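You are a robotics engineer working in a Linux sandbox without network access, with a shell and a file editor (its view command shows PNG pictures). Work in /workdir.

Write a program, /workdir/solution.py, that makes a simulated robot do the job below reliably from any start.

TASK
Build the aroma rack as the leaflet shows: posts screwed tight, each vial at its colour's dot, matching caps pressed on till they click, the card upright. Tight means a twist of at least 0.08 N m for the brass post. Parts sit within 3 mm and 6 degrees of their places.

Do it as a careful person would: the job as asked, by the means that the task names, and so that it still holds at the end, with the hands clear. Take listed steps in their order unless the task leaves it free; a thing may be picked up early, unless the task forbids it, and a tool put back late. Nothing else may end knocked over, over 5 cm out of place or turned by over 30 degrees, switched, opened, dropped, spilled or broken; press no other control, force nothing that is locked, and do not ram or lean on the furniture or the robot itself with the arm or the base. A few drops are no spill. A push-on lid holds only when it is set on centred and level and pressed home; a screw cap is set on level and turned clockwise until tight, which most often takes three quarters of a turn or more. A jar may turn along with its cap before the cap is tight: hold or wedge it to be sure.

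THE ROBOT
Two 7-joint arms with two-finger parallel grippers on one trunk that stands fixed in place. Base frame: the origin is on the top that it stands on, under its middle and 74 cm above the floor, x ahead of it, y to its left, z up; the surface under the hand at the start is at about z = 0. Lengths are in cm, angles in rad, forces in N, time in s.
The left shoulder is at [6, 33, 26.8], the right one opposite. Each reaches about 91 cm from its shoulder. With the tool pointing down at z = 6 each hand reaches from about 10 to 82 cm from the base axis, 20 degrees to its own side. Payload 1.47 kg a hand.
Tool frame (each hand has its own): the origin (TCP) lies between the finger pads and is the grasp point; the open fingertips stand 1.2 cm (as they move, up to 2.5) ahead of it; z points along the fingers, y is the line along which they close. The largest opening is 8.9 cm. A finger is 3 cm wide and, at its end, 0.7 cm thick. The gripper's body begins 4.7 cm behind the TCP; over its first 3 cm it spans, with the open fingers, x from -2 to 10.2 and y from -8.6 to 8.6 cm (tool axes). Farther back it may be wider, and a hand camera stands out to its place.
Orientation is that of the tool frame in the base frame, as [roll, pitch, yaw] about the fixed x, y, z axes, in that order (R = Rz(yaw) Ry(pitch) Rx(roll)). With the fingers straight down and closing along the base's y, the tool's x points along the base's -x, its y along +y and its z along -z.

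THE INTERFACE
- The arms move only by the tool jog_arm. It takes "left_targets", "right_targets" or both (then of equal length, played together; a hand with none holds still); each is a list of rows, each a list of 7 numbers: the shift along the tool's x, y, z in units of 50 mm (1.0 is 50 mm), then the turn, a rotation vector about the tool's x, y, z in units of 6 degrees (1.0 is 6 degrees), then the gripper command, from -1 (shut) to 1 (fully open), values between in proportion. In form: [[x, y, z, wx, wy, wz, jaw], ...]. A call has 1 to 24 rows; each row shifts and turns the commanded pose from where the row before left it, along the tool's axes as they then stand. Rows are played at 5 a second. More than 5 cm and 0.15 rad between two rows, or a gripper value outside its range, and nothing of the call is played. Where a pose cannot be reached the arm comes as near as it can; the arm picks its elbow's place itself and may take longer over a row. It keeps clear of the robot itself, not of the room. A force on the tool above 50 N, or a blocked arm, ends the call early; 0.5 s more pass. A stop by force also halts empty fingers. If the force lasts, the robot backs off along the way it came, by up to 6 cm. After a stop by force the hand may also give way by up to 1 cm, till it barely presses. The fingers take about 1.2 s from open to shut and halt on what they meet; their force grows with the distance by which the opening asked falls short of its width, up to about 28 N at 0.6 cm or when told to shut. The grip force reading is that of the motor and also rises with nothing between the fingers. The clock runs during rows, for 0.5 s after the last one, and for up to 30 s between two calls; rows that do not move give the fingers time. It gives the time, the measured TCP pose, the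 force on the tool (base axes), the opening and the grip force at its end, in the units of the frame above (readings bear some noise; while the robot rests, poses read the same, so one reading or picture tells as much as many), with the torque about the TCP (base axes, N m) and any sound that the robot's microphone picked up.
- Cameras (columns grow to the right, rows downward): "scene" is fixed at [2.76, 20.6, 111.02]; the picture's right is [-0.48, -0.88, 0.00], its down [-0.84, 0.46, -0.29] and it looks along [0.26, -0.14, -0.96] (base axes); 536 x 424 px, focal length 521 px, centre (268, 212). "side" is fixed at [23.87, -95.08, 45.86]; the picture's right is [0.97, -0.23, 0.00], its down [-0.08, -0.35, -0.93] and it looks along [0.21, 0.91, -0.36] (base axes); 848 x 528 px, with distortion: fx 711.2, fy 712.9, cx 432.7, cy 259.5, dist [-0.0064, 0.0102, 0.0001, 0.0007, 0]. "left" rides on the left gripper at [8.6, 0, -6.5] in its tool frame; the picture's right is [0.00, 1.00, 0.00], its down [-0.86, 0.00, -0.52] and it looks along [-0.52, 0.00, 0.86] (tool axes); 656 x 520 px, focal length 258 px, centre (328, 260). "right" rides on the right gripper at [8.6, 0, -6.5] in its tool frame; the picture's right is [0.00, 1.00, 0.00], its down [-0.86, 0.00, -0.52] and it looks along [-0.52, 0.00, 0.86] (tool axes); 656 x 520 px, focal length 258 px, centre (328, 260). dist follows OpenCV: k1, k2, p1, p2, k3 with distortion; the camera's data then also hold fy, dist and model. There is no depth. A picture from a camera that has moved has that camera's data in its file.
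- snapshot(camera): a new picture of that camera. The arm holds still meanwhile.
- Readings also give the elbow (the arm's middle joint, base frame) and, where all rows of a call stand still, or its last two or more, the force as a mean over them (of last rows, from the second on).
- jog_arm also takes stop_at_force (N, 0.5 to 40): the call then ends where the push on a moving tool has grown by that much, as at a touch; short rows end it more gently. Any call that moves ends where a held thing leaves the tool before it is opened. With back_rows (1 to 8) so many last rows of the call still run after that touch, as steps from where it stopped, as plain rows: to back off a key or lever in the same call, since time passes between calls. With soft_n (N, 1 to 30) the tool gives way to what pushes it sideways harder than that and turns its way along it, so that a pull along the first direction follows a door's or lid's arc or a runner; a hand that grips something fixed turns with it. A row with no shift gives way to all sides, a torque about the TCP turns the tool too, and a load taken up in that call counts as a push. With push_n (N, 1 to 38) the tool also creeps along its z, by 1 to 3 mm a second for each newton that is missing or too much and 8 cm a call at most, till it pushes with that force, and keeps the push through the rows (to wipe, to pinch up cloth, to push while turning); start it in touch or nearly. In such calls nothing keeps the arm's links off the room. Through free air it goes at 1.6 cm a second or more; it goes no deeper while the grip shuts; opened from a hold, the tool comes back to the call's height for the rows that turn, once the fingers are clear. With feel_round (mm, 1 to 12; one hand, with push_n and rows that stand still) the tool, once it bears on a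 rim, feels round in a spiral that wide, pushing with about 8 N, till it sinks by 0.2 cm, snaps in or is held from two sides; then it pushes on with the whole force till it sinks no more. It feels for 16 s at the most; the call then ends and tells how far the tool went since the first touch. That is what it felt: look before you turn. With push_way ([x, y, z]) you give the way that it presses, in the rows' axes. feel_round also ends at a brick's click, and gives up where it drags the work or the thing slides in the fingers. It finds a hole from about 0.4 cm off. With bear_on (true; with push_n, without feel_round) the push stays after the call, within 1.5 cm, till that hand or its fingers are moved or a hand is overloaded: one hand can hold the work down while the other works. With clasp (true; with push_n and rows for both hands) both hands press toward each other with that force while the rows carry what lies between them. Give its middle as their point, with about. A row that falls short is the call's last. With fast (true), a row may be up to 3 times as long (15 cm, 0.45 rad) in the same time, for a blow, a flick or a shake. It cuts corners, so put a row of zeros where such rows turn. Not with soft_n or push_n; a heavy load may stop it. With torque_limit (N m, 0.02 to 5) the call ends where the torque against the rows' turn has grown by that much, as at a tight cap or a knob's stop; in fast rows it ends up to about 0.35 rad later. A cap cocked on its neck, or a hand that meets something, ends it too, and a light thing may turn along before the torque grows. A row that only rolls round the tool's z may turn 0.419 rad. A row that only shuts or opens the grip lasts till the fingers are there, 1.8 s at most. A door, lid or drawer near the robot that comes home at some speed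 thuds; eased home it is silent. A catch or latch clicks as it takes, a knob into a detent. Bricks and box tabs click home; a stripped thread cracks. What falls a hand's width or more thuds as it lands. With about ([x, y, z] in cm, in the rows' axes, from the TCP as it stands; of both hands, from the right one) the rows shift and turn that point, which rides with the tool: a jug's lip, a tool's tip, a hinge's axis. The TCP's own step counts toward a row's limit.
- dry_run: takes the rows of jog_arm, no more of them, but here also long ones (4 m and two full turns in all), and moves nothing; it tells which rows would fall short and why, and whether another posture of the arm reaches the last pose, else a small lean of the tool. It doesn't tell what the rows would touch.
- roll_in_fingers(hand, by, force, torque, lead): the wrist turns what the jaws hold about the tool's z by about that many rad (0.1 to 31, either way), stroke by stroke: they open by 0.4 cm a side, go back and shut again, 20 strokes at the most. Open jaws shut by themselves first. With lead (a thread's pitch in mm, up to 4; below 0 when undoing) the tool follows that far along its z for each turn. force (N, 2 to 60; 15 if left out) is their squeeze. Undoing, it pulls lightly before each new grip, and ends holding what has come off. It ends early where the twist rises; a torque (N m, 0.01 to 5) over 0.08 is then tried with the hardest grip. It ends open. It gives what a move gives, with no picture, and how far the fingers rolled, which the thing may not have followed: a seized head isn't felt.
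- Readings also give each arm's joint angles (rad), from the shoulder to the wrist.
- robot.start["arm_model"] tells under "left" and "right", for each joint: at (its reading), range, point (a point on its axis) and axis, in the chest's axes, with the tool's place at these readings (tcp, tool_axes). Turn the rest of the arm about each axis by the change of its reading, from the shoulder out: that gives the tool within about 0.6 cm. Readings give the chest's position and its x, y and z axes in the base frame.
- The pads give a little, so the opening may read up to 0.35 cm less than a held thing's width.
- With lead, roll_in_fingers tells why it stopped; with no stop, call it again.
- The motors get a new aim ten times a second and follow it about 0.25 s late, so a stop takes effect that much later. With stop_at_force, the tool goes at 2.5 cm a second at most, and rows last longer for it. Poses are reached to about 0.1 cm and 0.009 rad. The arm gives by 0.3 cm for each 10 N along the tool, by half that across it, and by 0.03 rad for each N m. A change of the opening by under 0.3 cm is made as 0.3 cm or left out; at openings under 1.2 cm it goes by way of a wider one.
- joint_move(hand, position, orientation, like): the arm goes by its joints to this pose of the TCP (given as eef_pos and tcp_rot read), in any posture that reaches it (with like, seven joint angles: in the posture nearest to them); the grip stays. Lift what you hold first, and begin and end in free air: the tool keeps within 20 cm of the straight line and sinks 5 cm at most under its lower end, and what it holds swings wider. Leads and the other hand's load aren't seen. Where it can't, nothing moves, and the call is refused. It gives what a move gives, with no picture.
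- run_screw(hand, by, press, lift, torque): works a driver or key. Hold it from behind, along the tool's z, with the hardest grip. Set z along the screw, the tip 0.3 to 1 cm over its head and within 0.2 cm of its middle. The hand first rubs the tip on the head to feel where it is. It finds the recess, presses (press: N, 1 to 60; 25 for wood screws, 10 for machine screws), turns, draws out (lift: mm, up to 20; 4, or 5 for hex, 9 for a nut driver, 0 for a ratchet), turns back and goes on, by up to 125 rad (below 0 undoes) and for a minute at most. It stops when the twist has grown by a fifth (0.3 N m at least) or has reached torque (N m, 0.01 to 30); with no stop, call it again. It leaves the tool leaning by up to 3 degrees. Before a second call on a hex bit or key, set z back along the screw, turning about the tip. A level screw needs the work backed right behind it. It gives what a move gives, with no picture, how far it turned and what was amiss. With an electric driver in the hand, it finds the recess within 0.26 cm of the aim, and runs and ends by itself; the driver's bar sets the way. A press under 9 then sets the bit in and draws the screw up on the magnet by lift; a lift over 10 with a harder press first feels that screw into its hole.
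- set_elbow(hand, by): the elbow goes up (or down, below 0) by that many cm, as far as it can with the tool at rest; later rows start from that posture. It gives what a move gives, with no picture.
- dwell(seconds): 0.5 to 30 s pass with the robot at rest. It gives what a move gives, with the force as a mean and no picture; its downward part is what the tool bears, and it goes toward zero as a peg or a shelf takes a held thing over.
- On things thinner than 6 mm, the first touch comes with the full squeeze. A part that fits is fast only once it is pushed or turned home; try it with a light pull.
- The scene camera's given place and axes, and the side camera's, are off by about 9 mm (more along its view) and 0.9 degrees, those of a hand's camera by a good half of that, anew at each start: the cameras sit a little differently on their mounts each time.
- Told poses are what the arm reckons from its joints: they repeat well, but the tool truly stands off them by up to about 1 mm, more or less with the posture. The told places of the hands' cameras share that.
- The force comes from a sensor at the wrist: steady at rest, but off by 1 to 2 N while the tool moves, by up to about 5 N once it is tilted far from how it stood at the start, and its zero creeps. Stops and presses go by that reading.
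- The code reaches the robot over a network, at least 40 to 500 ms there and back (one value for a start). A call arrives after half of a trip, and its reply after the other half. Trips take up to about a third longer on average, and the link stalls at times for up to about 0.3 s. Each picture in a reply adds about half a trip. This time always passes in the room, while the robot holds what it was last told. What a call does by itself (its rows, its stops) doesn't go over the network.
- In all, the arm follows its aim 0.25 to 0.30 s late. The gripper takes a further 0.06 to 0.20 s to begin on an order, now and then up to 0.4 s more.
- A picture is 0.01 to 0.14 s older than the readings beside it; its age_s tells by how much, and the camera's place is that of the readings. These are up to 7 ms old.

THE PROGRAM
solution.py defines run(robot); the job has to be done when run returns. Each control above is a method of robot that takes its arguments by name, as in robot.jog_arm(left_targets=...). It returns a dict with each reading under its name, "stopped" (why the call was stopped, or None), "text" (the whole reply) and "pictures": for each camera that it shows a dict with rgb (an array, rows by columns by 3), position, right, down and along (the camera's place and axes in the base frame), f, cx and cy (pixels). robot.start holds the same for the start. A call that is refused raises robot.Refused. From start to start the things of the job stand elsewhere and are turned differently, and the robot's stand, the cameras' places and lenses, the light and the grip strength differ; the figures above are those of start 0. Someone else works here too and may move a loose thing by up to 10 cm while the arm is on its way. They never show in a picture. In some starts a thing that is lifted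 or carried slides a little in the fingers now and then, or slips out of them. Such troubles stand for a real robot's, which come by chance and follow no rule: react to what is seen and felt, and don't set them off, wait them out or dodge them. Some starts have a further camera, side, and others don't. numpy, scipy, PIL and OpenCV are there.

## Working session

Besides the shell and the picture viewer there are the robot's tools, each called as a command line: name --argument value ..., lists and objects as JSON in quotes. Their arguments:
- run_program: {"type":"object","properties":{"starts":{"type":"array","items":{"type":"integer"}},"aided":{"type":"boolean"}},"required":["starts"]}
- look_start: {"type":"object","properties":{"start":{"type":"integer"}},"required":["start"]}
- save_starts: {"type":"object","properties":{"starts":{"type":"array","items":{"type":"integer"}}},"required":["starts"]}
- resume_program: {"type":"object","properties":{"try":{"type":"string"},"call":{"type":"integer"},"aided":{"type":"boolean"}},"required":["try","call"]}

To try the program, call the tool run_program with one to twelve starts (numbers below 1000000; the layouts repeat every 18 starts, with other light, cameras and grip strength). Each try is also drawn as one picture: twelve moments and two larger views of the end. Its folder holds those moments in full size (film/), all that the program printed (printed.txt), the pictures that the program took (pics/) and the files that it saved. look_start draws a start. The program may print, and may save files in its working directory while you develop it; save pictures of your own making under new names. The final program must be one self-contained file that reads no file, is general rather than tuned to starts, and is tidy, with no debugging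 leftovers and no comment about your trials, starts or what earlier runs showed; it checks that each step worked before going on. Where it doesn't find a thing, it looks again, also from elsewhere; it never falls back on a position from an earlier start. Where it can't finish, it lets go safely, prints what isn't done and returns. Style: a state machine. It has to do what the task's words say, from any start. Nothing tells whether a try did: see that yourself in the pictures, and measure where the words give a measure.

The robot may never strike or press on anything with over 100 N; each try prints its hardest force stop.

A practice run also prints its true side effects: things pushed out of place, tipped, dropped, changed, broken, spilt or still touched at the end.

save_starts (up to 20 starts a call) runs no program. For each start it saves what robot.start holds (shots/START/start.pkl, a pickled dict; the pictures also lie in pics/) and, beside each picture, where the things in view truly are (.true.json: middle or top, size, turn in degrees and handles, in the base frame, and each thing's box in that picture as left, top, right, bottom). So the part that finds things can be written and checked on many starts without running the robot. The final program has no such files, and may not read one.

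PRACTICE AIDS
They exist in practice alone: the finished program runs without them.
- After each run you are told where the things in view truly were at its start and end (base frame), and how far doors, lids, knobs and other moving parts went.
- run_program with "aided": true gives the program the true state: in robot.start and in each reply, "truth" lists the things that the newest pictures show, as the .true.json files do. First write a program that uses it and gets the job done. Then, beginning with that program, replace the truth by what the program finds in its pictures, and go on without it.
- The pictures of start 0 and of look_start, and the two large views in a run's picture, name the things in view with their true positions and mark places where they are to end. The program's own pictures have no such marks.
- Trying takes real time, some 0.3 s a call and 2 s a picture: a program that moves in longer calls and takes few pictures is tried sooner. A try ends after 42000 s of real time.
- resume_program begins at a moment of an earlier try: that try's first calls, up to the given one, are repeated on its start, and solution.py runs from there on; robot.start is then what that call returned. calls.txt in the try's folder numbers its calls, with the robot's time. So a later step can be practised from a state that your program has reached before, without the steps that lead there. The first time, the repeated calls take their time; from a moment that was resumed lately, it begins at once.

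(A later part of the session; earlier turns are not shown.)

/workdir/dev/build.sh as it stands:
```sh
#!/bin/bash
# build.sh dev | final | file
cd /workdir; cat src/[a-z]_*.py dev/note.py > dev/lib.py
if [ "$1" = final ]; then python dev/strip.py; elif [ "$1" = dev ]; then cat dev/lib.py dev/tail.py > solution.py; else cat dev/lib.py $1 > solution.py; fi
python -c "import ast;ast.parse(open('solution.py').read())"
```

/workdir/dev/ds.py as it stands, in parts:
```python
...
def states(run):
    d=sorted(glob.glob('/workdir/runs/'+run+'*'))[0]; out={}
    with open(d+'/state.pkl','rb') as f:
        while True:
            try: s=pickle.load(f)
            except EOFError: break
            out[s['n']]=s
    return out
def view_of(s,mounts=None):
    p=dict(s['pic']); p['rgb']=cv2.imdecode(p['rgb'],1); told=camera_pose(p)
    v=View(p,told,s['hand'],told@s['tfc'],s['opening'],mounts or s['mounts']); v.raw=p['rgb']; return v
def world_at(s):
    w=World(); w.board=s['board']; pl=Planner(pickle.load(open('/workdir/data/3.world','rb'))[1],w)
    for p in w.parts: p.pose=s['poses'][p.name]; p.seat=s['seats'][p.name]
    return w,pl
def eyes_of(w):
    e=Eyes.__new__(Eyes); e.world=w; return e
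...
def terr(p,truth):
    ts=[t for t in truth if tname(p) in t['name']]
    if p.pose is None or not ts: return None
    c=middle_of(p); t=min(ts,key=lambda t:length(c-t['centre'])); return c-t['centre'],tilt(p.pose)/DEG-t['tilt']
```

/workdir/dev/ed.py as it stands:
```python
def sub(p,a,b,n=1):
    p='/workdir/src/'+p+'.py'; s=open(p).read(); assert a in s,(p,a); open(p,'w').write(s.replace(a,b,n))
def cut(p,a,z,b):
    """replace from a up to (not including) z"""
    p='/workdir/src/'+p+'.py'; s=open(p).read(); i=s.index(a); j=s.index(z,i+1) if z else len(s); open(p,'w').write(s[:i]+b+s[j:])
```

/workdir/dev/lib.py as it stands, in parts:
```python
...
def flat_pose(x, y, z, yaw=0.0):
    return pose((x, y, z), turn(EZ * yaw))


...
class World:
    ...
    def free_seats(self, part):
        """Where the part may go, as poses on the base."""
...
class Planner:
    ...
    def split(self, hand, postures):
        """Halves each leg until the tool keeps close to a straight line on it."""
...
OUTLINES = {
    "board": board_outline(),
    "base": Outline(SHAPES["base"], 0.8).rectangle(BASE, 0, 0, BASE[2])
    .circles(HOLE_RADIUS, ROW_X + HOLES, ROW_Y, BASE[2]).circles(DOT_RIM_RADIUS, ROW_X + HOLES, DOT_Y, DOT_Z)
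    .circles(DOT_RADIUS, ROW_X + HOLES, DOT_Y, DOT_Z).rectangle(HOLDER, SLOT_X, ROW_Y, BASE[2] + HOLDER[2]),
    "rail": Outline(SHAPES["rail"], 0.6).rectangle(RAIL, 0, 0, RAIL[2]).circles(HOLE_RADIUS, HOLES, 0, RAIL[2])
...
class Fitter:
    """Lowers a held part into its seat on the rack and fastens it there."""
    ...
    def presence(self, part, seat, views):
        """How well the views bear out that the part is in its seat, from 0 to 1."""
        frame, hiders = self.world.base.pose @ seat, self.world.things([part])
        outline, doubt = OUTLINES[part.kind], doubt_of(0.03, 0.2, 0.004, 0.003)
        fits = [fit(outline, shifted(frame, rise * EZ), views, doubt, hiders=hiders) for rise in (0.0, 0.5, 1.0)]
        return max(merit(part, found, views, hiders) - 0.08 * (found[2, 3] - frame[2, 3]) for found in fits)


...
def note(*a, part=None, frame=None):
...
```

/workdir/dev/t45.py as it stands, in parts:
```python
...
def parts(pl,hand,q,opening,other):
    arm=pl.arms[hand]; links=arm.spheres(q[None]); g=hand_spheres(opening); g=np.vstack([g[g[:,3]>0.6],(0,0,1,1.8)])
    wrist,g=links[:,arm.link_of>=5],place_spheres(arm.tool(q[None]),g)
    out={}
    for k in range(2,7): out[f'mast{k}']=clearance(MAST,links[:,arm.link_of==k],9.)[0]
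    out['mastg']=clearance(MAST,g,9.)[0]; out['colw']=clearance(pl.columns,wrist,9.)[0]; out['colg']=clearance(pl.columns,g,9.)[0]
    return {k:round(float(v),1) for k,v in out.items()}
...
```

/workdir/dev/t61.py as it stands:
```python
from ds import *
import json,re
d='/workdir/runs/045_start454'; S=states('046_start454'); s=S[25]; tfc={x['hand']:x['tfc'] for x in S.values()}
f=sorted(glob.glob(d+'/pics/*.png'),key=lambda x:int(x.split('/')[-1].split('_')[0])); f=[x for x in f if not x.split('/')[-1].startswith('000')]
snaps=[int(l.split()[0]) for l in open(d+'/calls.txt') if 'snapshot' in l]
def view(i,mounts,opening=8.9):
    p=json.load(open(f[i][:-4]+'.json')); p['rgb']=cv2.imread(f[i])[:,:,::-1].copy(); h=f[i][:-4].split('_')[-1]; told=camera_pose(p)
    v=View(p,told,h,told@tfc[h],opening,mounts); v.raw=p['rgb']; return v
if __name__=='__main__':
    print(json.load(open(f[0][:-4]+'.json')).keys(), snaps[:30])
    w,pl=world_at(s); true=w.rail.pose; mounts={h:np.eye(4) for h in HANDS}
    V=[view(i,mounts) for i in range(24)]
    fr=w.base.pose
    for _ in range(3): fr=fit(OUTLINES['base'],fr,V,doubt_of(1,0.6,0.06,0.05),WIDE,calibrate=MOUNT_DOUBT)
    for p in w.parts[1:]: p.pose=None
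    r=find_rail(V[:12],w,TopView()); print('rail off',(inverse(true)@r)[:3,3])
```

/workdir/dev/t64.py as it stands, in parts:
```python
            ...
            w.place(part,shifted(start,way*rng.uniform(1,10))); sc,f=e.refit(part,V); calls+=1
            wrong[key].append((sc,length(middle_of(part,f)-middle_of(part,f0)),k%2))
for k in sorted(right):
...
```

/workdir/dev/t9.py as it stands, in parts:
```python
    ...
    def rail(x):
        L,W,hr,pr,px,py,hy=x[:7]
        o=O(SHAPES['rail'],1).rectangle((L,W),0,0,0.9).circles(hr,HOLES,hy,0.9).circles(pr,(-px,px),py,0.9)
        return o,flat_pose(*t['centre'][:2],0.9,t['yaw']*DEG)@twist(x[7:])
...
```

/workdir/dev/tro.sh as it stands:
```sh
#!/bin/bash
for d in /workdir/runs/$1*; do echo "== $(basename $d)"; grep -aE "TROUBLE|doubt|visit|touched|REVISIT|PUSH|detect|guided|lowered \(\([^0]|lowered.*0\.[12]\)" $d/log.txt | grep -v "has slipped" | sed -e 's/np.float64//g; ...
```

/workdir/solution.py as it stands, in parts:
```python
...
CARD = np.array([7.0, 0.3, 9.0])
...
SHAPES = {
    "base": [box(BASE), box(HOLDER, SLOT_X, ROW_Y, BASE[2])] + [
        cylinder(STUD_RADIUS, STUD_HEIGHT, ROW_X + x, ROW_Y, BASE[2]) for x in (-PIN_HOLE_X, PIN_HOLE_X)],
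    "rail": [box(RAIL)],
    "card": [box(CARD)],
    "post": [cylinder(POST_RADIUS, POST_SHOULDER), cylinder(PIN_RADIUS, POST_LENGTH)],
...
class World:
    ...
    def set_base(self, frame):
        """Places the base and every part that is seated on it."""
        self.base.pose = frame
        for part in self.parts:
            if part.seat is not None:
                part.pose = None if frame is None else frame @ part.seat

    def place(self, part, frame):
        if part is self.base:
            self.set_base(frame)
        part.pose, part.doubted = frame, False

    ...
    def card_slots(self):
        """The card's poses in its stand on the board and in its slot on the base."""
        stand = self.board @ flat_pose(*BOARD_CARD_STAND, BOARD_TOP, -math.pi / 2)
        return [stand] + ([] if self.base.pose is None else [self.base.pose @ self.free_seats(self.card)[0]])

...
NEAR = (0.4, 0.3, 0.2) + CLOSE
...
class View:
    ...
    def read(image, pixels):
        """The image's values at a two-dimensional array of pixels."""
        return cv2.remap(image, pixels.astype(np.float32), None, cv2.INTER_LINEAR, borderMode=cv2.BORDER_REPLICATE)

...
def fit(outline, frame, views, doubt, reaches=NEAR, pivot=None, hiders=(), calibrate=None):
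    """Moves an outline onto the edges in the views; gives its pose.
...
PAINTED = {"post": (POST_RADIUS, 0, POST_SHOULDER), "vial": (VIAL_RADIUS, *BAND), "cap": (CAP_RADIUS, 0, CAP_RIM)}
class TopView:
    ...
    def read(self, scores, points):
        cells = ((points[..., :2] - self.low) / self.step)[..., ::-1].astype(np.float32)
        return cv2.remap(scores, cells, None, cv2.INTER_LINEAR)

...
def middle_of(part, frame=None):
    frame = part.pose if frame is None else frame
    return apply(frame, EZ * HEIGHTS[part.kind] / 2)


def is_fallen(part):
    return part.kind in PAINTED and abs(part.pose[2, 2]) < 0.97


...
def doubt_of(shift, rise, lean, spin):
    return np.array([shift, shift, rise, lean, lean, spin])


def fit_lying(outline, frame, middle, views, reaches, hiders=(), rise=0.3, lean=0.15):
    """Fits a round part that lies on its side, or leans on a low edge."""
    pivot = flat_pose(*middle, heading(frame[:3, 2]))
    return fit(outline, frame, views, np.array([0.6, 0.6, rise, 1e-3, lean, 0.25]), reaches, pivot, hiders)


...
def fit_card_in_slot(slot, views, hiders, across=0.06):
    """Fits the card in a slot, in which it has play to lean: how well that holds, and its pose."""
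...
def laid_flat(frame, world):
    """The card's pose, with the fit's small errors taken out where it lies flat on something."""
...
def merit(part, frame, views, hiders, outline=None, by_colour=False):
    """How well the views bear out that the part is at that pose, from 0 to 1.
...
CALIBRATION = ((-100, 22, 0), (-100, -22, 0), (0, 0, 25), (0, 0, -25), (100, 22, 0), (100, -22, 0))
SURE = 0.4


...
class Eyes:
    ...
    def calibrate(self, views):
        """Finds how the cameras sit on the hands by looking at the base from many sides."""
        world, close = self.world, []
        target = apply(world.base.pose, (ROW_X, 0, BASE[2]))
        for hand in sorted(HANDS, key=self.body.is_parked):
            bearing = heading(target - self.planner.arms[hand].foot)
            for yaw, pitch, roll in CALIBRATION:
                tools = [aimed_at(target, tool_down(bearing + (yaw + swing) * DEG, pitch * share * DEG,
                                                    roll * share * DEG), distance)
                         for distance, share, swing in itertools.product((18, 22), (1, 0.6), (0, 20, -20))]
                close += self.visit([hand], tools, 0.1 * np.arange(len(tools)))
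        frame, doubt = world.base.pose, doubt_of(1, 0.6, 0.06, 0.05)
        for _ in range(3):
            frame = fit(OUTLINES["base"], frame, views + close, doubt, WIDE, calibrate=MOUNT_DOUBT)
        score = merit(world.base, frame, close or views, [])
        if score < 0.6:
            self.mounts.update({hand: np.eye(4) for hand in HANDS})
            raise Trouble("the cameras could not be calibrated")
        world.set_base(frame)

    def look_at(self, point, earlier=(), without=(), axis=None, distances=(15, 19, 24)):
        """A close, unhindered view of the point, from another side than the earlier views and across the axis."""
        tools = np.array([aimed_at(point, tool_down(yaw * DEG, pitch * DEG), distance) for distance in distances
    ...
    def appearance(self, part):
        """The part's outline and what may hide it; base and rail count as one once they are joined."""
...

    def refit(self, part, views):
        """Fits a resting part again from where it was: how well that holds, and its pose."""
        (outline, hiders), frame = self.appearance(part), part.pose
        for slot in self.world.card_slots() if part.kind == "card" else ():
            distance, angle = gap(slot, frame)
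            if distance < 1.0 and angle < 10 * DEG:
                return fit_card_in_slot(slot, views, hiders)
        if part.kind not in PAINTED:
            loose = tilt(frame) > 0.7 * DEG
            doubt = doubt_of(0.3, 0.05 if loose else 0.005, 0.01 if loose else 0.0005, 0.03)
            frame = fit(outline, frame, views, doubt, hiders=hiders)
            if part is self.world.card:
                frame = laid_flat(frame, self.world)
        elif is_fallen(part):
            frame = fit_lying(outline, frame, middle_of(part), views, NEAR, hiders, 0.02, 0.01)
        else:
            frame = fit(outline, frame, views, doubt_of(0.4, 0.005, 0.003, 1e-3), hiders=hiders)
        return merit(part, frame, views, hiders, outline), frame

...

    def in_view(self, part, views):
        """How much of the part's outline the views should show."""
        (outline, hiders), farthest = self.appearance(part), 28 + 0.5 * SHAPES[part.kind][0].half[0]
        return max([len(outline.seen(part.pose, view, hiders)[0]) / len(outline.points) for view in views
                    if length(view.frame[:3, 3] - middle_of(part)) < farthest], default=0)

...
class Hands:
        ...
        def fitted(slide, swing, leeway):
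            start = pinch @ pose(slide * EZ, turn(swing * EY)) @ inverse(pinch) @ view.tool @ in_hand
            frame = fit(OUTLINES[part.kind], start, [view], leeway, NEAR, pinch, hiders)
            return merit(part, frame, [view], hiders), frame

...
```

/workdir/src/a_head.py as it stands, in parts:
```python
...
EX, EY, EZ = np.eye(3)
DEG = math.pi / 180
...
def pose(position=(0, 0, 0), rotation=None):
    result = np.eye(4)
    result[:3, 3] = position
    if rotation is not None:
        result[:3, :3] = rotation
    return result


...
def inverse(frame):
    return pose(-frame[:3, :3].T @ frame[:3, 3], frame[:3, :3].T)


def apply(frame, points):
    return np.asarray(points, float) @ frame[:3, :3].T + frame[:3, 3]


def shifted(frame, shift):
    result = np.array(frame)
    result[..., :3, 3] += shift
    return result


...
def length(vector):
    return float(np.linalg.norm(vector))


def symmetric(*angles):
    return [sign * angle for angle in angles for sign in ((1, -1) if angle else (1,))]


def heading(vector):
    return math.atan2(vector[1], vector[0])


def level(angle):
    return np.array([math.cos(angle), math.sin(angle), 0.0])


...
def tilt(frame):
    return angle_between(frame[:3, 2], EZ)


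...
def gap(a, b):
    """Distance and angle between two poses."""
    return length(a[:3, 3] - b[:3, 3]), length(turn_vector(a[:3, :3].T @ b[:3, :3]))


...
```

```bash
cd /workdir/dev; f(){ sed -e 's/np.float64//g; s/; the commanded.*//; s/was stopped: stopped[^:]*:/:/; s/[a-z]* joints allow.*//; s/  */ /g' | cut -c1-150; }; grep -a -B5 -A5 "p141\] lowered" ../runs/030_start399/log.txt | f;  cat > _e.py <<'E'
from ed import *
cut('h_eyes','    def refit(','    def in_view(','''    def fitted(self, part, frame, views):
        """Fits a resting part from the given pose: how well that holds, and the pose found."""
        outline, hiders = self.appearance(part)
        for slot in self.world.card_slots() if part.kind == "card" else ():
            along = apply(inverse(slot), frame[:3, 3])[0]
            distance, angle = gap(slot @ pose(along * EX), frame)
            if abs(along) < CARD[0] and distance < 1.0 and angle < 10 * DEG:
                return fit_card_in_slot(slot @ pose(along * EX), views, hiders)
        if part.kind not in PAINTED:
            loose = tilt(frame) > 0.7 * DEG
            doubt = doubt_of(0.3, 0.05 if loose else 0.005, 0.01 if loose else 0.0005, 0.03)
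            frame = fit(outline, frame, views, doubt, hiders=hiders)
            if part is self.world.card:
                frame = laid_flat(frame, self.world)
        elif is_fallen(part):
            frame = fit_lying(outline, frame, middle_of(part, frame), views, NEAR, hiders, 0.02, 0.01)
        else:
            frame = fit(outline, frame, views, doubt_of(0.4, 0.005, 0.003, 1e-3), hiders=hiders)
        return merit(part, frame, views, hiders, outline), frame

    def refit(self, part, views):
        """Fits a resting part again from where it was: how well that holds, and its pose.

        Long edges and rows of holes still fit after a shift along them, so such shifts are tried as well.
        """
        score, frame = self.fitted(part, part.pose, views)
        if SURE / 3 < score < CLEAR and (part.kind not in PAINTED or is_fallen(part)):
            axis = 2 if part.kind in PAINTED else 0
            reach = min(10.0, SHAPES[part.kind][0].half[axis])
            along = level(heading(frame[:3, axis]))
            other = max((self.fitted(part, shifted(frame, shift * along), views)
                         for shift in symmetric(*np.arange(0.8, reach + 0.8, 0.8))), key=lambda found: found[0])
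            if other[0] > max(SURE, score + 0.08):
                return other
        return score, frame

    def confirm(self, part, views, least=SURE):
        """Moves a resting part to where the views show it; tells whether it is about where it was."""
        score, frame = self.refit(part, views)
        note("confirm", part.name, score, frame[:3, 3] - part.pose[:3, 3], part=part, frame=frame)
        moved = length(middle_of(part, frame) - middle_of(part))
        if score > least:
            self.world.place(part, frame)
        return score > least and moved < 1.5

''')
sub('h_eyes','SURE = 0.4\n','# From which merit on a part counts as seen, and as seen beyond doubt.\nSURE, CLEAR = 0.4, 0.8\n')
sub('h_eyes','''        world.set_base(frame)

''','''        world.set_base(frame)
        self.confirm(world.base, close or views)

''')
E
PYTHONPATH=. python _e.py; grep -n "def symmetric" -A3 ../src/a_head.py; ./build.sh dev; cp ../data/final_045.py ../solution.py; (python t64.py 0 base,rail,card,post 4 > _a.txt & python t64.py 1 base,rail,card,post 4 > _b.txt; wait); cat _a.txt _b.txt | tr -d "'"
```

```text
[493 1048s p140] confirm base 0.67 [-0.01 -0.01 0. ] | err [ 0.07 -0.05 -0.54] tilt 0 est 0.3
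[493 1048s p140] vial top 0.80 [-0.05 0.12 0. ] | err [ 0.03 0.06 -0. ] tilt 0 est 0.2
[495 1050s p141] in hand 0.32 [-0. 0. -0.01] [ 0. -0. 0.] 2.64 | err [ 0.06 0.01 -1.75] tilt 1 est 0.6 true in hand [-0.04 -0.05 1.37]
[495 1050s p141] confirm base 0.58 [0.03 0.01 0. ] | err [ 0.09 -0.04 -0.54] tilt 0 est 0.3
[495 1050s p141] vial top 0.77 [-0.06 0.12 0. ] | err [ 0.05 0.07 -0. ] tilt 0 est 0.3
[497 1054s p141] lowered ((0.0), (0.0)) [ 0.01 0.01 -0.59] [-0.3 0.7 -0.1] 
[502 1063s p141] press 24 [ 0.33 -0.34 0.58] [-0.3 0.6 2. ] 
[504 1065s p142] confirm base 0.65 [-0.02 0.03 0. ] | err [ 0.07 -0.01 -0.54] tilt 0 est 0.3
[504 1065s p142] vial top 0.52 [-0.05 0.1 0. ] | err [ 0.13 0.08 -0. ] tilt 0 est 0.3
[504 1065s p142] verify 0.77 [-0.03 -0.01 0.09] | err [0.14 0.06 0.14] tilt 0 est 0.3
[504 1065s p142] PLAN card seat right 0.59 0.00 0.30 6.00 
73:def symmetric(*angles):
74-    return [sign * angle for angle in angles for sign in ((1, -1) if angle else (1,))]
75-
76-
base 37 right pct [0.62 0.71 0.8 ] moved>0.5: [] | fixed 0.41 wrong>0.2/0.3/0.4/0.5/0.6 along [0.15, 0.08, 0.08, 0.05, 0.05] any way [0.20, 0.03, 0.01, 0.00, 0.00]
base* 75 right pct [0.41 0.55 0.79] moved>0.5: [] | fixed 0.38 wrong>0.2/0.3/0.4/0.5/0.6 along [0.15, 0.11, 0.10, 0.08, 0.06] any way [0.17, 0.01, 0.01, 0.00, 0.00]
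card 29 right pct [0.3 0.7 0.8] moved>0.5: [(start420, 184)] | fixed 0.17 wrong>0.2/0.3/0.4/0.5/0.6 along [0.52, 0.43, 0.43, 0.38, 0.28] any way [0.29, 0.19, 0.16, 0.07, 0.03]
post 142 right pct [0.6  0.7  0.83] moved>0.5: [(start416, 26)] | fixed 0.07 wrong>0.2/0.3/0.4/0.5/0.6 along [0.10, 0.06, 0.06, 0.02, 0.01] any way [0.04, 0.01, 0.01, 0.00, 0.00]
rail 17 right pct [0.59 0.62 0.81] moved>0.5: [] | fixed 0.29 wrong>0.2/0.3/0.4/0.5/0.6 along [0.09, 0.06, 0.06, 0.06, 0.06] any way [0.15, 0.00, 0.00, 0.00, 0.00]
0.35150794744491576
base 45 right pct [0.56 0.64 0.77] moved>0.5: [] | fixed 0.38 wrong>0.2/0.3/0.4/0.5/0.6 along [0.17, 0.12, 0.12, 0.11, 0.09] any way [0.18, 0.07, 0.06, 0.04, 0.01]
base* 53 right pct [0.48 0.53 0.76] moved>0.5: [] | fixed 0.37 wrong>0.2/0.3/0.4/0.5/0.6 along [0.13, 0.08, 0.08, 0.08, 0.06] any way [0.17, 0.00, 0.00, 0.00, 0.00]
card 23 right pct [0.53 0.59 0.75] moved>0.5: [(start418, 150), (start422, 237)] | fixed 0.18 wrong>0.2/0.3/0.4/0.5/0.6 along [0.48, 0.43, 0.39, 0.33, 0.20] any way [0.30, 0.20, 0.20, 0.13, 0.07]
post 150 right pct [0.42 0.61 0.78] moved>0.5: [(start422, 22), (start439, 66)] | fixed 0.08 wrong>0.2/0.3/0.4/0.5/0.6 along [0.05, 0.03, 0.02, 0.02, 0.01] any way [0.05, 0.04, 0.01, 0.00, 0.00]
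rail 18 right pct [0.7  0.7  0.83] moved>0.5: [] | fixed 0.33 wrong>0.2/0.3/0.4/0.5/0.6 along [0.17, 0.08, 0.08, 0.08, 0.08] any way [0.11, 0.03, 0.03, 0.03, 0.03]
0.32681141345146203
```

```bash
cd /workdir/dev; cat > _e.py <<'E'
from ed import *
cut('h_eyes','            along = apply(inverse(slot), frame[:3, 3])[0]','        if part.kind not in PAINTED:\n            loose','''            distance, angle = gap(slot, frame)
            if distance < 1.0 and angle < 10 * DEG:
                return fit_card_in_slot(slot, views, hiders)
''')
E
PYTHONPATH=. python _e.py; for x in "042_start416 26" "042_start422 22" "044_start439 66"; do set -- $x; grep -a "p$2\] confirm" ../runs/$1/log.txt | cut -c1-130; done
cat > t65.py <<'E'
from ds import *
import re,glob
for run,p in (('042_start416',26),('042_start422',22),('044_start439',66)):
    s=states(run)[p]; w,pl=world_at(s); e=eyes_of(w); V=[view_of(s)]
    name=re.search(rf'p{p}\] confirm (post \d)',open(f'/workdir/runs/{run}/log.txt').read()).group(1); part=[q for q in w.parts if q.name==name][0]
    a=e.fitted(part,part.pose,V); b=e.refit(part,V)
    for sc,f in (a,b): part.pose=f; print(run,round(sc,2),terr(part,s['truth']))
E
./build.sh dev; cp ../data/final_045.py ../solution.py; python t65.py
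```

```text
[86 153s p26] confirm post 2 0.78 [0.   0.   0.01] | err [ 0.01 -0.08  0.05] tilt 90 est 90.1
[73 158s p22] confirm post 2 0.47 [-0.    0.07 -0.  ] | err [-0.1   0.69 -0.03] tilt 90 est 59.6
[229 543s p66] confirm post 2 0.39 [ 0.19 -0.2  -0.  ] | err [ 0.08 -0.19 -0.01] tilt 90 est 89.9
042_start416 0.47 (array([0.26, 0.35, 0.57]), 17.217221100963215)
042_start416 0.6 (array([0.22, 1.24, 0.57]), 17.126043612044256)
042_start422 0.28 (array([0.15, 0.74, 0.51]), -28.501327002701238)
042_start422 0.42 (array([ 0.02, -0.03,  0.51]), -28.371423548695716)
044_start439 0.39 (array([ 0.08, -0.19, -0.01]), -0.10303270218746263)
044_start439 0.53 (array([-0.82, -0.7 , -0.01]), -0.02437087457839482)
```

```bash
cd /workdir/dev; cat > _e.py <<'E'
from ed import *
cut('h_eyes','''        Long edges and rows of holes still fit''','    def confirm(','''        Base and rail still fit fairly well after a shift along their length, so such shifts are tried too.
        """
        score, frame = self.fitted(part, part.pose, views)
        if part.kind in ("base", "rail") and SURE / 3 < score < CLEAR:
            other = max((self.fitted(part, frame @ pose(shift * EX), views) for shift in SHIFTS),
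                        key=lambda found: found[0])
            if other[0] > max(SURE, score + 0.06):
                return other
        return score, frame

''')
sub('h_eyes','SURE, CLEAR = 0.4, 0.8\n','SURE, CLEAR = 0.4, 0.8\nSHIFTS = symmetric(*np.arange(0.55, 10.5, 0.55))\n')
E
PYTHONPATH=. python _e.py; ./build.sh dev; cp ../data/final_045.py ../solution.py
sed -i 's/wrong\[key\].append((sc,length(middle_of(part,f)-middle_of(part,f0)),k%2))/wrong[key].append((sc,length(middle_of(part,f)-middle_of(part,f0)),k%2))\n            if sc>0.35 and wrong[key][-1][1]>0.3: print(" ",key,run[4:],p,"true %.2f got %.2f"%(s0,sc),"from",(inverse(f0)@w.parts[w.parts.index(part)].pose)[:2,3],"to",(inverse(f0)@f)[:2,3],"%.1f deg"%(gap(f0,f)[1]\/DEG))/' t64.py
(python t64.py 0 base,rail 4 > _a.txt & python t64.py 1 base,rail 4 > _b.txt; wait); cat _a.txt _b.txt | tr -d "'"
```

```text
  base start416 49 true 0.87 got 0.83 from [9.24 0.32] to [ 8.81 -0.  ] 0.1 deg
  rail start416 71 true 0.59 got 0.61 from [ 2.38 -0.18] to [4.4 0. ] 0.0 deg
  rail start416 71 true 0.59 got 0.62 from [8.18 0.28] to [4.38 0.  ] 0.0 deg
  base start416 126 true 0.71 got 0.58 from [3.15 0.35] to [3.26 0.02] 0.0 deg
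  base* start416 153 true 0.52 got 0.40 from [2.75 0.01] to [ 2.68 -0.  ] 0.1 deg
  rail start424 78 true 0.75 got 0.36 from [-7.6  3.7] to [-7.66  3.99] 0.0 deg
  base* start424 82 true 0.91 got 0.83 from [ 5.06 -0.24] to [ 4.42 -0.  ] 0.0 deg
  rail start428 80 true 0.78 got 0.60 from [5.   0.46] to [4.44 0.02] 0.2 deg
  base start428 135 true 0.79 got 0.69 from [8.49 0.3 ] to [8.77 0.04] 0.2 deg
  base* start433 96 true 0.85 got 0.80 from [4.39 0.37] to [4.41 0.  ] 0.0 deg
  rail start441 80 true 0.72 got 0.41 from [-0.05  3.86] to [-10.39   3.95] 0.5 deg
  base* start441 84 true 0.92 got 0.87 from [4.96 0.04] to [ 4.4 -0. ] 0.0 deg
  base start441 130 true 0.72 got 0.50 from [ 1.55 -0.19] to [ 0.08 -0.29] 0.1 deg
  base start441 137 true 0.61 got 0.51 from [ 4.56 -0.09] to [4.45 0.01] 0.1 deg
  base start445 73 true 0.80 got 0.67 from [-2.43  1.52] to [-7.21  1.48] 0.0 deg
base 39 right pct [0.52 0.63 0.81] moved>0.5: [] | fixed 0.42 wrong>0.2/0.3/0.4/0.5/0.6 along [0.13, 0.06, 0.06, 0.06, 0.03] any way [0.19, 0.06, 0.01, 0.01, 0.01]
base* 57 right pct [0.52 0.57 0.78] moved>0.5: [] | fixed 0.39 wrong>0.2/0.3/0.4/0.5/0.6 along [0.11, 0.04, 0.03, 0.03, 0.03] any way [0.19, 0.02, 0.01, 0.00, 0.00]
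rail 17 right pct [0.59 0.62 0.81] moved>0.5: [] | fixed 0.40 wrong>0.2/0.3/0.4/0.5/0.6 along [0.09, 0.06, 0.06, 0.06, 0.06] any way [0.15, 0.12, 0.06, 0.03, 0.03]
0.8391196184453711
  base start418 78 true 0.79 got 0.41 from [-7.84 -1.03] to [-14.55  -0.73] 0.4 deg
  base start418 78 true 0.79 got 0.50 from [-3.97  1.86] to [-4.45  1.73] 0.0 deg
  rail start422 89 true 0.70 got 0.69 from [-4.82 -0.34] to [-4.4 -0. ] 0.0 deg
  base* start422 176 true 0.70 got 0.48 from [-5.75 -0.75] to [-0.07 -0.33] 0.0 deg
  base* start426 116 true 0.74 got 0.44 from [-2.28 -0.12] to [ 0.11 -0.34] 0.0 deg
  base start430 29 true 0.87 got 0.81 from [-4.62 -0.35] to [-4.4 -0. ] 0.0 deg
  rail start435 62 true 0.78 got 0.79 from [-9.03  0.44] to [-4.4 -0. ] 0.0 deg
  rail start435 62 true 0.78 got 0.78 from [-1.35 -0.01] to [-4.4 -0. ] 0.0 deg
  base start439 23 true 0.82 got 0.46 from [-7.81  0.28] to [-0.4   0.02] 1.6 deg
  rail start443 62 true 0.78 got 0.53 from [ 7.72 -0.45] to [13.51  0.  ] 1.4 deg
  base* start443 83 true 0.84 got 0.83 from [ 3.95 -0.08] to [4.4 0. ] 0.0 deg
  base* start443 96 true 0.85 got 0.79 from [-3.98  0.5 ] to [4.39 0.  ] 0.0 deg
  base* start443 111 true 0.82 got 0.77 from [-4.26 -0.12] to [-4.4 -0. ] 0.0 deg
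  base start443 119 true 0.75 got 0.40 from [-0.36 -5.42] to [-0.42 -5.22] 0.1 deg
  base* start443 139 true 0.57 got 0.48 from [ 9.46 -0.08] to [4.36 0.01] 0.3 deg
  base start447 76 true 0.83 got 0.78 from [-3.88  0.3 ] to [-4.42  0.01] 0.0 deg
  rail start447 78 true 0.71 got 0.71 from [1.39 0.16] to [-8.88  0.  ] 0.0 deg
  base start447 84 true 0.80 got 0.75 from [-4.04  0.09] to [-4.39  0.  ] 0.0 deg
base 47 right pct [0.64 0.66 0.77] moved>0.5: [] | fixed 0.40 wrong>0.2/0.3/0.4/0.5/0.6 along [0.10, 0.04, 0.04, 0.03, 0.03] any way [0.24, 0.03, 0.02, 0.00, 0.00]
base* 65 right pct [0.48 0.49 0.77] moved>0.5: [] | fixed 0.38 wrong>0.2/0.3/0.4/0.5/0.6 along [0.10, 0.03, 0.03, 0.02, 0.02] any way [0.22, 0.02, 0.02, 0.01, 0.01]
rail 18 right pct [0.7  0.7  0.83] moved>0.5: [] | fixed 0.33 wrong>0.2/0.3/0.4/0.5/0.6 along [0.17, 0.11, 0.11, 0.11, 0.08] any way [0.11, 0.06, 0.03, 0.03, 0.03]
0.8167221335264353
```

```bash
cd /workdir/dev; cat > t66.py <<'E'
import re,glob,collections,numpy as np
D=collections.defaultdict(list)
for d in sorted(glob.glob('/workdir/runs/0[234][0-9]_*/log.txt')):
    if d.split('/')[-2][:3] not in ('026','028','029','030','042','044'): continue
    cur=None
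    for l in open(d):
        m=re.search(r'PLAN (\w+) ?(\w*)',l)
        if m: cur=m.group(2) if m.group(2) in('vial','cap') else m.group(1)
        m=re.search(r'\] verify (\S+)',l)
        if m: D['verify '+cur].append(float(m.group(1)))
        m=re.search(r'\] confirm (base|rail) (\S+)',l)
        if m: D['confirm '+m.group(1)].append(float(m.group(2)))
        m=re.search(r'\] inspect (rail|card|\w+ cap) (\S+) (\S+)',l)
        if m and float(m.group(2))>0.45: D['inspect '+m.group(1).split()[-1]].append(float(m.group(3)))
        m=re.search(r'\] in hand (\S+)',l)
        if m and cur in('rail','base'): D['in hand '+cur].append(float(m.group(1)))
for k,v in sorted(D.items()): print(k,len(v),np.sort(v)[:9],np.median(v))
E
python t66.py; cat > t67.py <<'E'
from t61 import *
w,pl=world_at(s); 
for p in w.parts[1:]: p.pose=None
w.base.pose=flat_pose(23.8,-2.7,0.9,-89*DEG); v=view(snaps.index(265),s['mounts'],5.0)
w.base.pose=fit(OUTLINES['base'],w.base.pose,[v],doubt_of(0.3,0.005,0.0005,0.03))
F=Fitter.__new__(Fitter); F.world=w; print('presence of the misplaced rail',F.presence(w.rail,w.free_seats(w.rail)[0],[v]))
w,pl=world_at(s); e=eyes_of(w); true=w.rail.pose; w.base.pose=flat_pose(23.8,-2.7,0.9,-89*DEG)
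for c in (177,191,244):
    sc,fr=e.refit(w.rail,[view(snaps.index(c),s['mounts'])]); print(c,sc,(inverse(true)@fr)[:3,3])
E
python t67.py
```

```text
confirm base 1878 [0.14 0.16 0.24 0.25 0.25 0.29 0.3  0.33 0.34] 0.77
confirm rail 121 [0.64 0.67 0.69 0.72 0.73 0.74 0.75 0.75 0.76] 0.84
in hand base 97 [0.26 0.36 0.4  0.43 0.53 0.56 0.58 0.66 0.66] 0.76
in hand rail 317 [0.53 0.54 0.55 0.57 0.58 0.59 0.61 0.61 0.61] 0.74
inspect cap 210 [0.67 0.67 0.68 0.69 0.69 0.7  0.71 0.71 0.72] 0.79
inspect card 40 [0.49 0.49 0.55 0.58 0.58 0.6  0.61 0.62 0.64] 0.71
inspect rail 42 [0.63 0.66 0.69 0.7  0.71 0.74 0.74 0.74 0.74] 0.775
verify cap 210 [0.58 0.6  0.65 0.65 0.65 0.68 0.68 0.68 0.68] 0.77
verify card 44 [0.38 0.4  0.57 0.63 0.66 0.67 0.68 0.7  0.71] 0.86
verify post 84 [0.63 0.65 0.66 0.67 0.67 0.68 0.68 0.68 0.68] 0.77
verify rail 42 [0.87 0.88 0.88 0.89 0.89 0.89 0.89 0.89 0.9 ] 0.91
verify vial 210 [0.65 0.67 0.67 0.68 0.68 0.69 0.69 0.69 0.7 ] 0.77
presence of the misplaced rail 0.26724663429422824
177 0.8776184435675903 [-2.9  -0.34  0.  ]
191 0.8632146342642919 [-3.11 -0.27  0.  ]
244 0.9217962902041915 [-2.99 -0.32  0.  ]
```

```bash
cd /workdir; ls; wc -l src/*.py; ls runs | tail -5
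```

```text
data
dev
pics
runs
shots
solution.py
src
start0
v
   127 src/a_head.py
   127 src/b_arm.py
   237 src/c_world.py
   181 src/d_plan.py
   141 src/e_body.py
   250 src/f_see.py
   471 src/g_find.py
   236 src/h_eyes.py
   325 src/i_grip.py
   216 src/j_hands.py
   143 src/k_fit.py
   230 src/z_job.py
  2684 total
045_start462
045_start464
045_start466
045_start467
046_start454
```

```bash
cd /workdir; cat src/j_hands.py
```

```text
# ---------------------------------------------------------------------------------------------
# Taking and setting down
# ---------------------------------------------------------------------------------------------

TOUCH = 5.0
# How far a held part may have moved: as the fingers shut, while they hold it, and once it has slid.
# The axes are those of the finger pads, with z downward.
SHUT_DOUBT = np.array([0.03, 0.03, 0.003, 0.003, 0.003, 0.003])
HELD_DOUBT = np.array([0.003, 0.003, 0.05, 0.001, 0.003, 0.001])
SLID_DOUBT = np.array([0.02, 0.003, 0.15, 0.001, 0.02, 0.001])
SLIDES = [(slide, 0) for slide in (0.35, 0.8, 1.3, 1.9)]
SWINGS = [(0.2, swing * DEG) for swing in symmetric(2, 5, 9, 14, 20)]
# The offsets at which a part that has caught on a rim is lowered again, along and across the pads.
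FEELERS = [(0.0, 0.0)] + [radius * level((first + angle) * DEG)[:2] for radius, first in
                          ((0.1, 0), (0.2, 0), (0.2, 45), (0.3, 0)) for angle in (0, 180, 90, 270)]
HOLDER_DEPTHS = {"post": RING_HEIGHT, "vial": CUP_HEIGHT, "card": CARD_STAND[2]}


class Hands:
    """Takes a part, carries it and sets it down, looking and feeling at each step."""

    def __init__(self, body, eyes):
        self.body, self.eyes, self.world = body, eyes, eyes.world
        self.grips = GripPlanner(body.planner)
        self.part = self.carry = self.hand = self.origin = self.width = self.score = None

    @property
    def is_holding(self):
        return self.hand is not None and self.body.load[self.hand] is not None

    @property
    def is_by_edges(self):
        return self.part.kind == "card" and self.carry.grip.width == CARD[0]

    def matched(self, frame, like):
        """The part's pose, turned about its own symmetry to be nearest to the other pose."""
        if self.part.kind in PAINTED:
            return pose(frame[:3, 3], align(like[:3, 2], frame[:3, 2]) @ like[:3, :3])
        return min(frame @ symmetries(self.part.kind), key=lambda option: gap(option, like)[1])

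    def tool_for(self, frame):
        return frame @ inverse(self.body.load[self.hand][1])

    def held_pose(self):
        return self.body.tool(self.hand) @ self.body.load[self.hand][1]

    def height_over(self, frame):
        return self.held_pose()[2, 3] - frame[2, 3]

    def approach(self, part, carry):
        """Brings the open fingers down around the part, having looked again where it is."""
        body, eyes, hand, grip, way = self.body, self.eyes, carry.hand, carry.grip, carry.pick
        self.part, self.carry, self.hand = part, carry, hand
        cramped = body.planner.arm_gap(hand, way.posture[None], OPEN)[0] < 0
        body.reach(hand, shifted(way.tool, way.rise * EZ), way.posture, grip.opening if cramped else OPEN)
        views = [eyes.snap(hand)]
        eyes.review(views, [part])
        if not eyes.confirm(part, views, SURE / 2 if part.kind in PAINTED else SURE):
            raise Lost(part, "is not at its place")
        tool = self.matched(part.pose, way.frame) @ grip.tool
        if self.grips.squeeze(part, tool[None], grip, 0.04)[0] == np.inf:
            raise Trouble(f"the {part.name} needs another grip")
        body.jaw[hand] = grip.opening
        body.go(hand, shifted(tool, way.rise * EZ), speed=6, settle=5)
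        body.retreat[hand] = body.aim[hand]
        if not body.move(hand, tool, stop_at_force=TOUCH):
            note("touched", body.tool(hand)[:3, 3] - tool[:3, 3], sound(body))
            if not body.reading["stopped"] or gap(body.tool(hand), tool)[0] > 0.25:
                raise Lost(part, "could not be reached")
            body.go(hand, shifted(body.aim[hand], 0.08 * EZ))
        close = [eyes.snap(hand)]
        if eyes.in_view(part, close) > 0.25:
            if eyes.refit(part, close)[0] < SURE / 3 or not eyes.confirm(part, views + close, SURE / 2):
                raise Lost(part, "has left its place")
        self.origin = self.matched(part.pose, way.frame)
        aside = (self.origin @ grip.tool - body.tool(hand))[:3, 3] * (1, 1, 0)
        if length(aside) > 0.05:
            body.go(hand, shifted(body.aim[hand], aside), stop_at_force=TOUCH)
        if self.is_by_edges:
            body.move(hand, shifted(body.aim[hand], -0.15 * EZ), speed=1, stop_at_force=TOUCH)
        body.heard = []

    def lift(self):
        """Shuts the fingers on the part and raises it clear of the things around."""
        body, part, hand, grip = self.body, self.part, self.hand, self.carry.grip
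        self.width = body.set_jaw(hand, 0.0)
        note("grip", self.width, body.reading[hand + "_grip_force"], body.force(hand))
        if not -min(0.45, grip.width / 2) < self.width - grip.width < 0.25:
            raise Lost(part, "is not between the fingers")
        body.load[hand], self.score = (part, inverse(body.tool(hand)) @ self.origin), 0.0
        self.check_load(SHUT_DOUBT)
        body.go(hand, shifted(body.aim[hand], 2.5 * EZ), speed=4, settle=0)
        body.back_off(hand)
        self.check_load()

    def feel_load(self):
        if self.body.opening(self.hand) < self.width - min(0.4, self.width / 2):
            self.part.last, self.part.pose = middle_of(self.part, self.held_pose()), None
            self.body.load[self.hand] = None
            raise Lost(self.part, "has slipped out of the fingers")

    def check_load(self, doubt=HELD_DOUBT):
        """Makes sure that the part is still held, and finds how it sits in the fingers; gives the view."""
        self.feel_load()
        part, in_hand = self.body.load[self.hand]
        view, hiders = self.eyes.snap(self.hand), self.world.things([part])
        across = view.tool[:3, 1]
        along = unit(np.cross(EZ, across))
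        pinch = pose(apply(view.tool, 1.5 * EZ), np.column_stack([along, across, np.cross(along, across)]))

        def fitted(slide, swing, leeway):
            start = pinch @ pose(slide * EZ, turn(swing * EY)) @ inverse(pinch) @ view.tool @ in_hand
            frame = fit(OUTLINES[part.kind], start, [view], leeway, NEAR, pinch, hiders)
            return merit(part, frame, [view], hiders), frame

        score, frame = fitted(0, 0, doubt)
        if score < min(0.55, self.score - 0.1) and part.kind != "card":
            slides = SLIDES if part.kind in PAINTED else SLIDES + SWINGS
            best = max((fitted(*slide, SLID_DOUBT) for slide in slides), key=lambda option: option[0])
            score, frame = best if best[0] > score + 0.18 else (score, frame)
        found = inverse(view.tool) @ frame
        note("in hand", score, found[:3, 3] - in_hand[:3, 3],
             turn_vector(found[:3, :3] @ in_hand[:3, :3].T) / DEG, self.body.opening(self.hand), part=part, frame=frame)
        self.body.load[self.hand], part.pose, self.score = (part, found), frame, score
        return view

    def bring(self, way):
        """Carries the part to the top of the way down and gives a view from there."""
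        body, hand = self.body, self.hand
        body.reach(hand, shifted(way.tool, way.rise * EZ), way.posture)
        body.rest()
        body.retreat[hand] = body.aim[hand]
        return self.check_load()

    def lower(self, frame, entry, home):
        """Lowers the part from over a rim that is entry above the pose until it bears less than home above it."""
        body, hand = self.body, self.hand
        across = unit(body.tool(hand)[:3, 1] * (1, 1, 0))
        for x, y in FEELERS if entry else FEELERS[:1]:
            goal = shifted(self.tool_for(frame), x * np.cross(EZ, across) + y * across)
            for height, speed in ((entry + 0.5, 3), (-0.6, 1.5)):
                body.move(hand, shifted(goal, height * EZ), speed=speed, stop_at_force=TOUCH)
                self.feel_load()
            note("lowered", (round(float(x), 2), round(float(y), 2)), body.tool(hand)[:3, 3] - goal[:3, 3], body.force(hand), sound(body))
            if self.height_over(frame) > home:
                self.check_load()
            if self.height_over(frame) < home:
                return
            body.go(hand, shifted(body.aim[hand], max(0.3, entry + 0.6 - self.height_over(frame)) * EZ), speed=3)
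        raise Trouble(f"the {self.part.name} does not go down to its place")

    def gauge(self, frame):
        """Feels how far down the part hangs by setting it on flat ground, where it has the given pose."""
        body, hand = self.body, self.hand
        above = shifted(self.tool_for(frame), self.height_over(frame) * EZ)
        if body.move(hand, above, shifted(self.tool_for(frame), -1.0 * EZ), stop_at_force=TOUCH):
            self.feel_load()
            raise Trouble(f"the {self.part.name} does not touch down")
        note("gauged", self.height_over(frame), sound(body))
        body.load[hand] = self.part, inverse(body.tool(hand)) @ shifted(self.held_pose(), -self.height_over(frame) * EZ)

    def release(self, frame):
        self.body.set_jaw(self.hand, self.carry.grip.opening)
        self.body.load[self.hand] = None
        self.body.take_aim(self.hand)
        self.world.place(self.part, frame)

    def set_down(self, way, frame, entry=0.0):
        """Carries the held part to a free place, lowers it until it bears and lets go."""
        hand, part = self.hand, self.part
        self.eyes.review([self.bring(way)], [part])
        self.lower(frame, entry, 0.8)
        self.release(frame)
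        self.body.back_off(hand)
        if not self.eyes.confirm(part, [self.eyes.snap(hand)]):
            raise Lost(part, "did not stay where it was set")

    def put_back(self):
        """Sets the held part down where it was taken from."""
        self.feel_load()
        entry = 0.0 if is_lying(self.origin) else HOLDER_DEPTHS.get(self.part.kind, 0.0)
        self.set_down(self.carry.pick, self.origin, entry)

    def put_aside(self):
        """Lowers the held part where the hand is until it bears on something, and lets go."""
        body, hand = self.body, self.hand
        if body.retreat[hand] is None:
            body.retreat[hand] = body.aim[hand]
        body.move(hand, shifted(body.aim[hand], -self.held_pose()[2, 3] * EZ), stop_at_force=TOUCH)
        self.release(self.held_pose())
        self.part.doubted = True

    def push(self, part, stroke):
        """Slides the part along with the shut fingertips; it has to be looked at afresh afterward."""
        body, hand, way = self.body, stroke.hand, stroke.pick
        self.part, self.carry, self.hand = part, stroke, hand
        body.reach(hand, shifted(way.tool, way.rise * EZ), way.posture, 0.0)
        if not self.eyes.confirm(part, [self.eyes.snap(hand)], SURE / 2) or gap(part.pose, way.frame)[0] > 0.6:
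            raise Lost(part, "is not at its place")
        body.retreat[hand] = body.aim[hand]
        if not body.move(hand, way.tool, stop_at_force=TOUCH):
            raise Lost(part, "could not be reached")
        body.move(hand, stroke.place.tool, speed=2, stop_at_force=TOUCH)
        share = gap(body.tool(hand), way.tool)[0] / gap(stroke.place.tool, way.tool)[0]
        note("pushed", share, sound(body))
        part.pose, part.doubted = between(way.frame, stroke.place.frame, share), True
        body.go(hand, between(body.aim[hand], way.tool, 0.1), speed=4)
        body.back_off(hand)

    def withdraw(self):
        """Opens an empty hand that is down among the things and lifts it clear."""
        if self.hand is not None and self.body.retreat[self.hand] is not None:
            self.body.set_jaw(self.hand, self.carry.grip.opening)
            self.body.back_off(self.hand)
```

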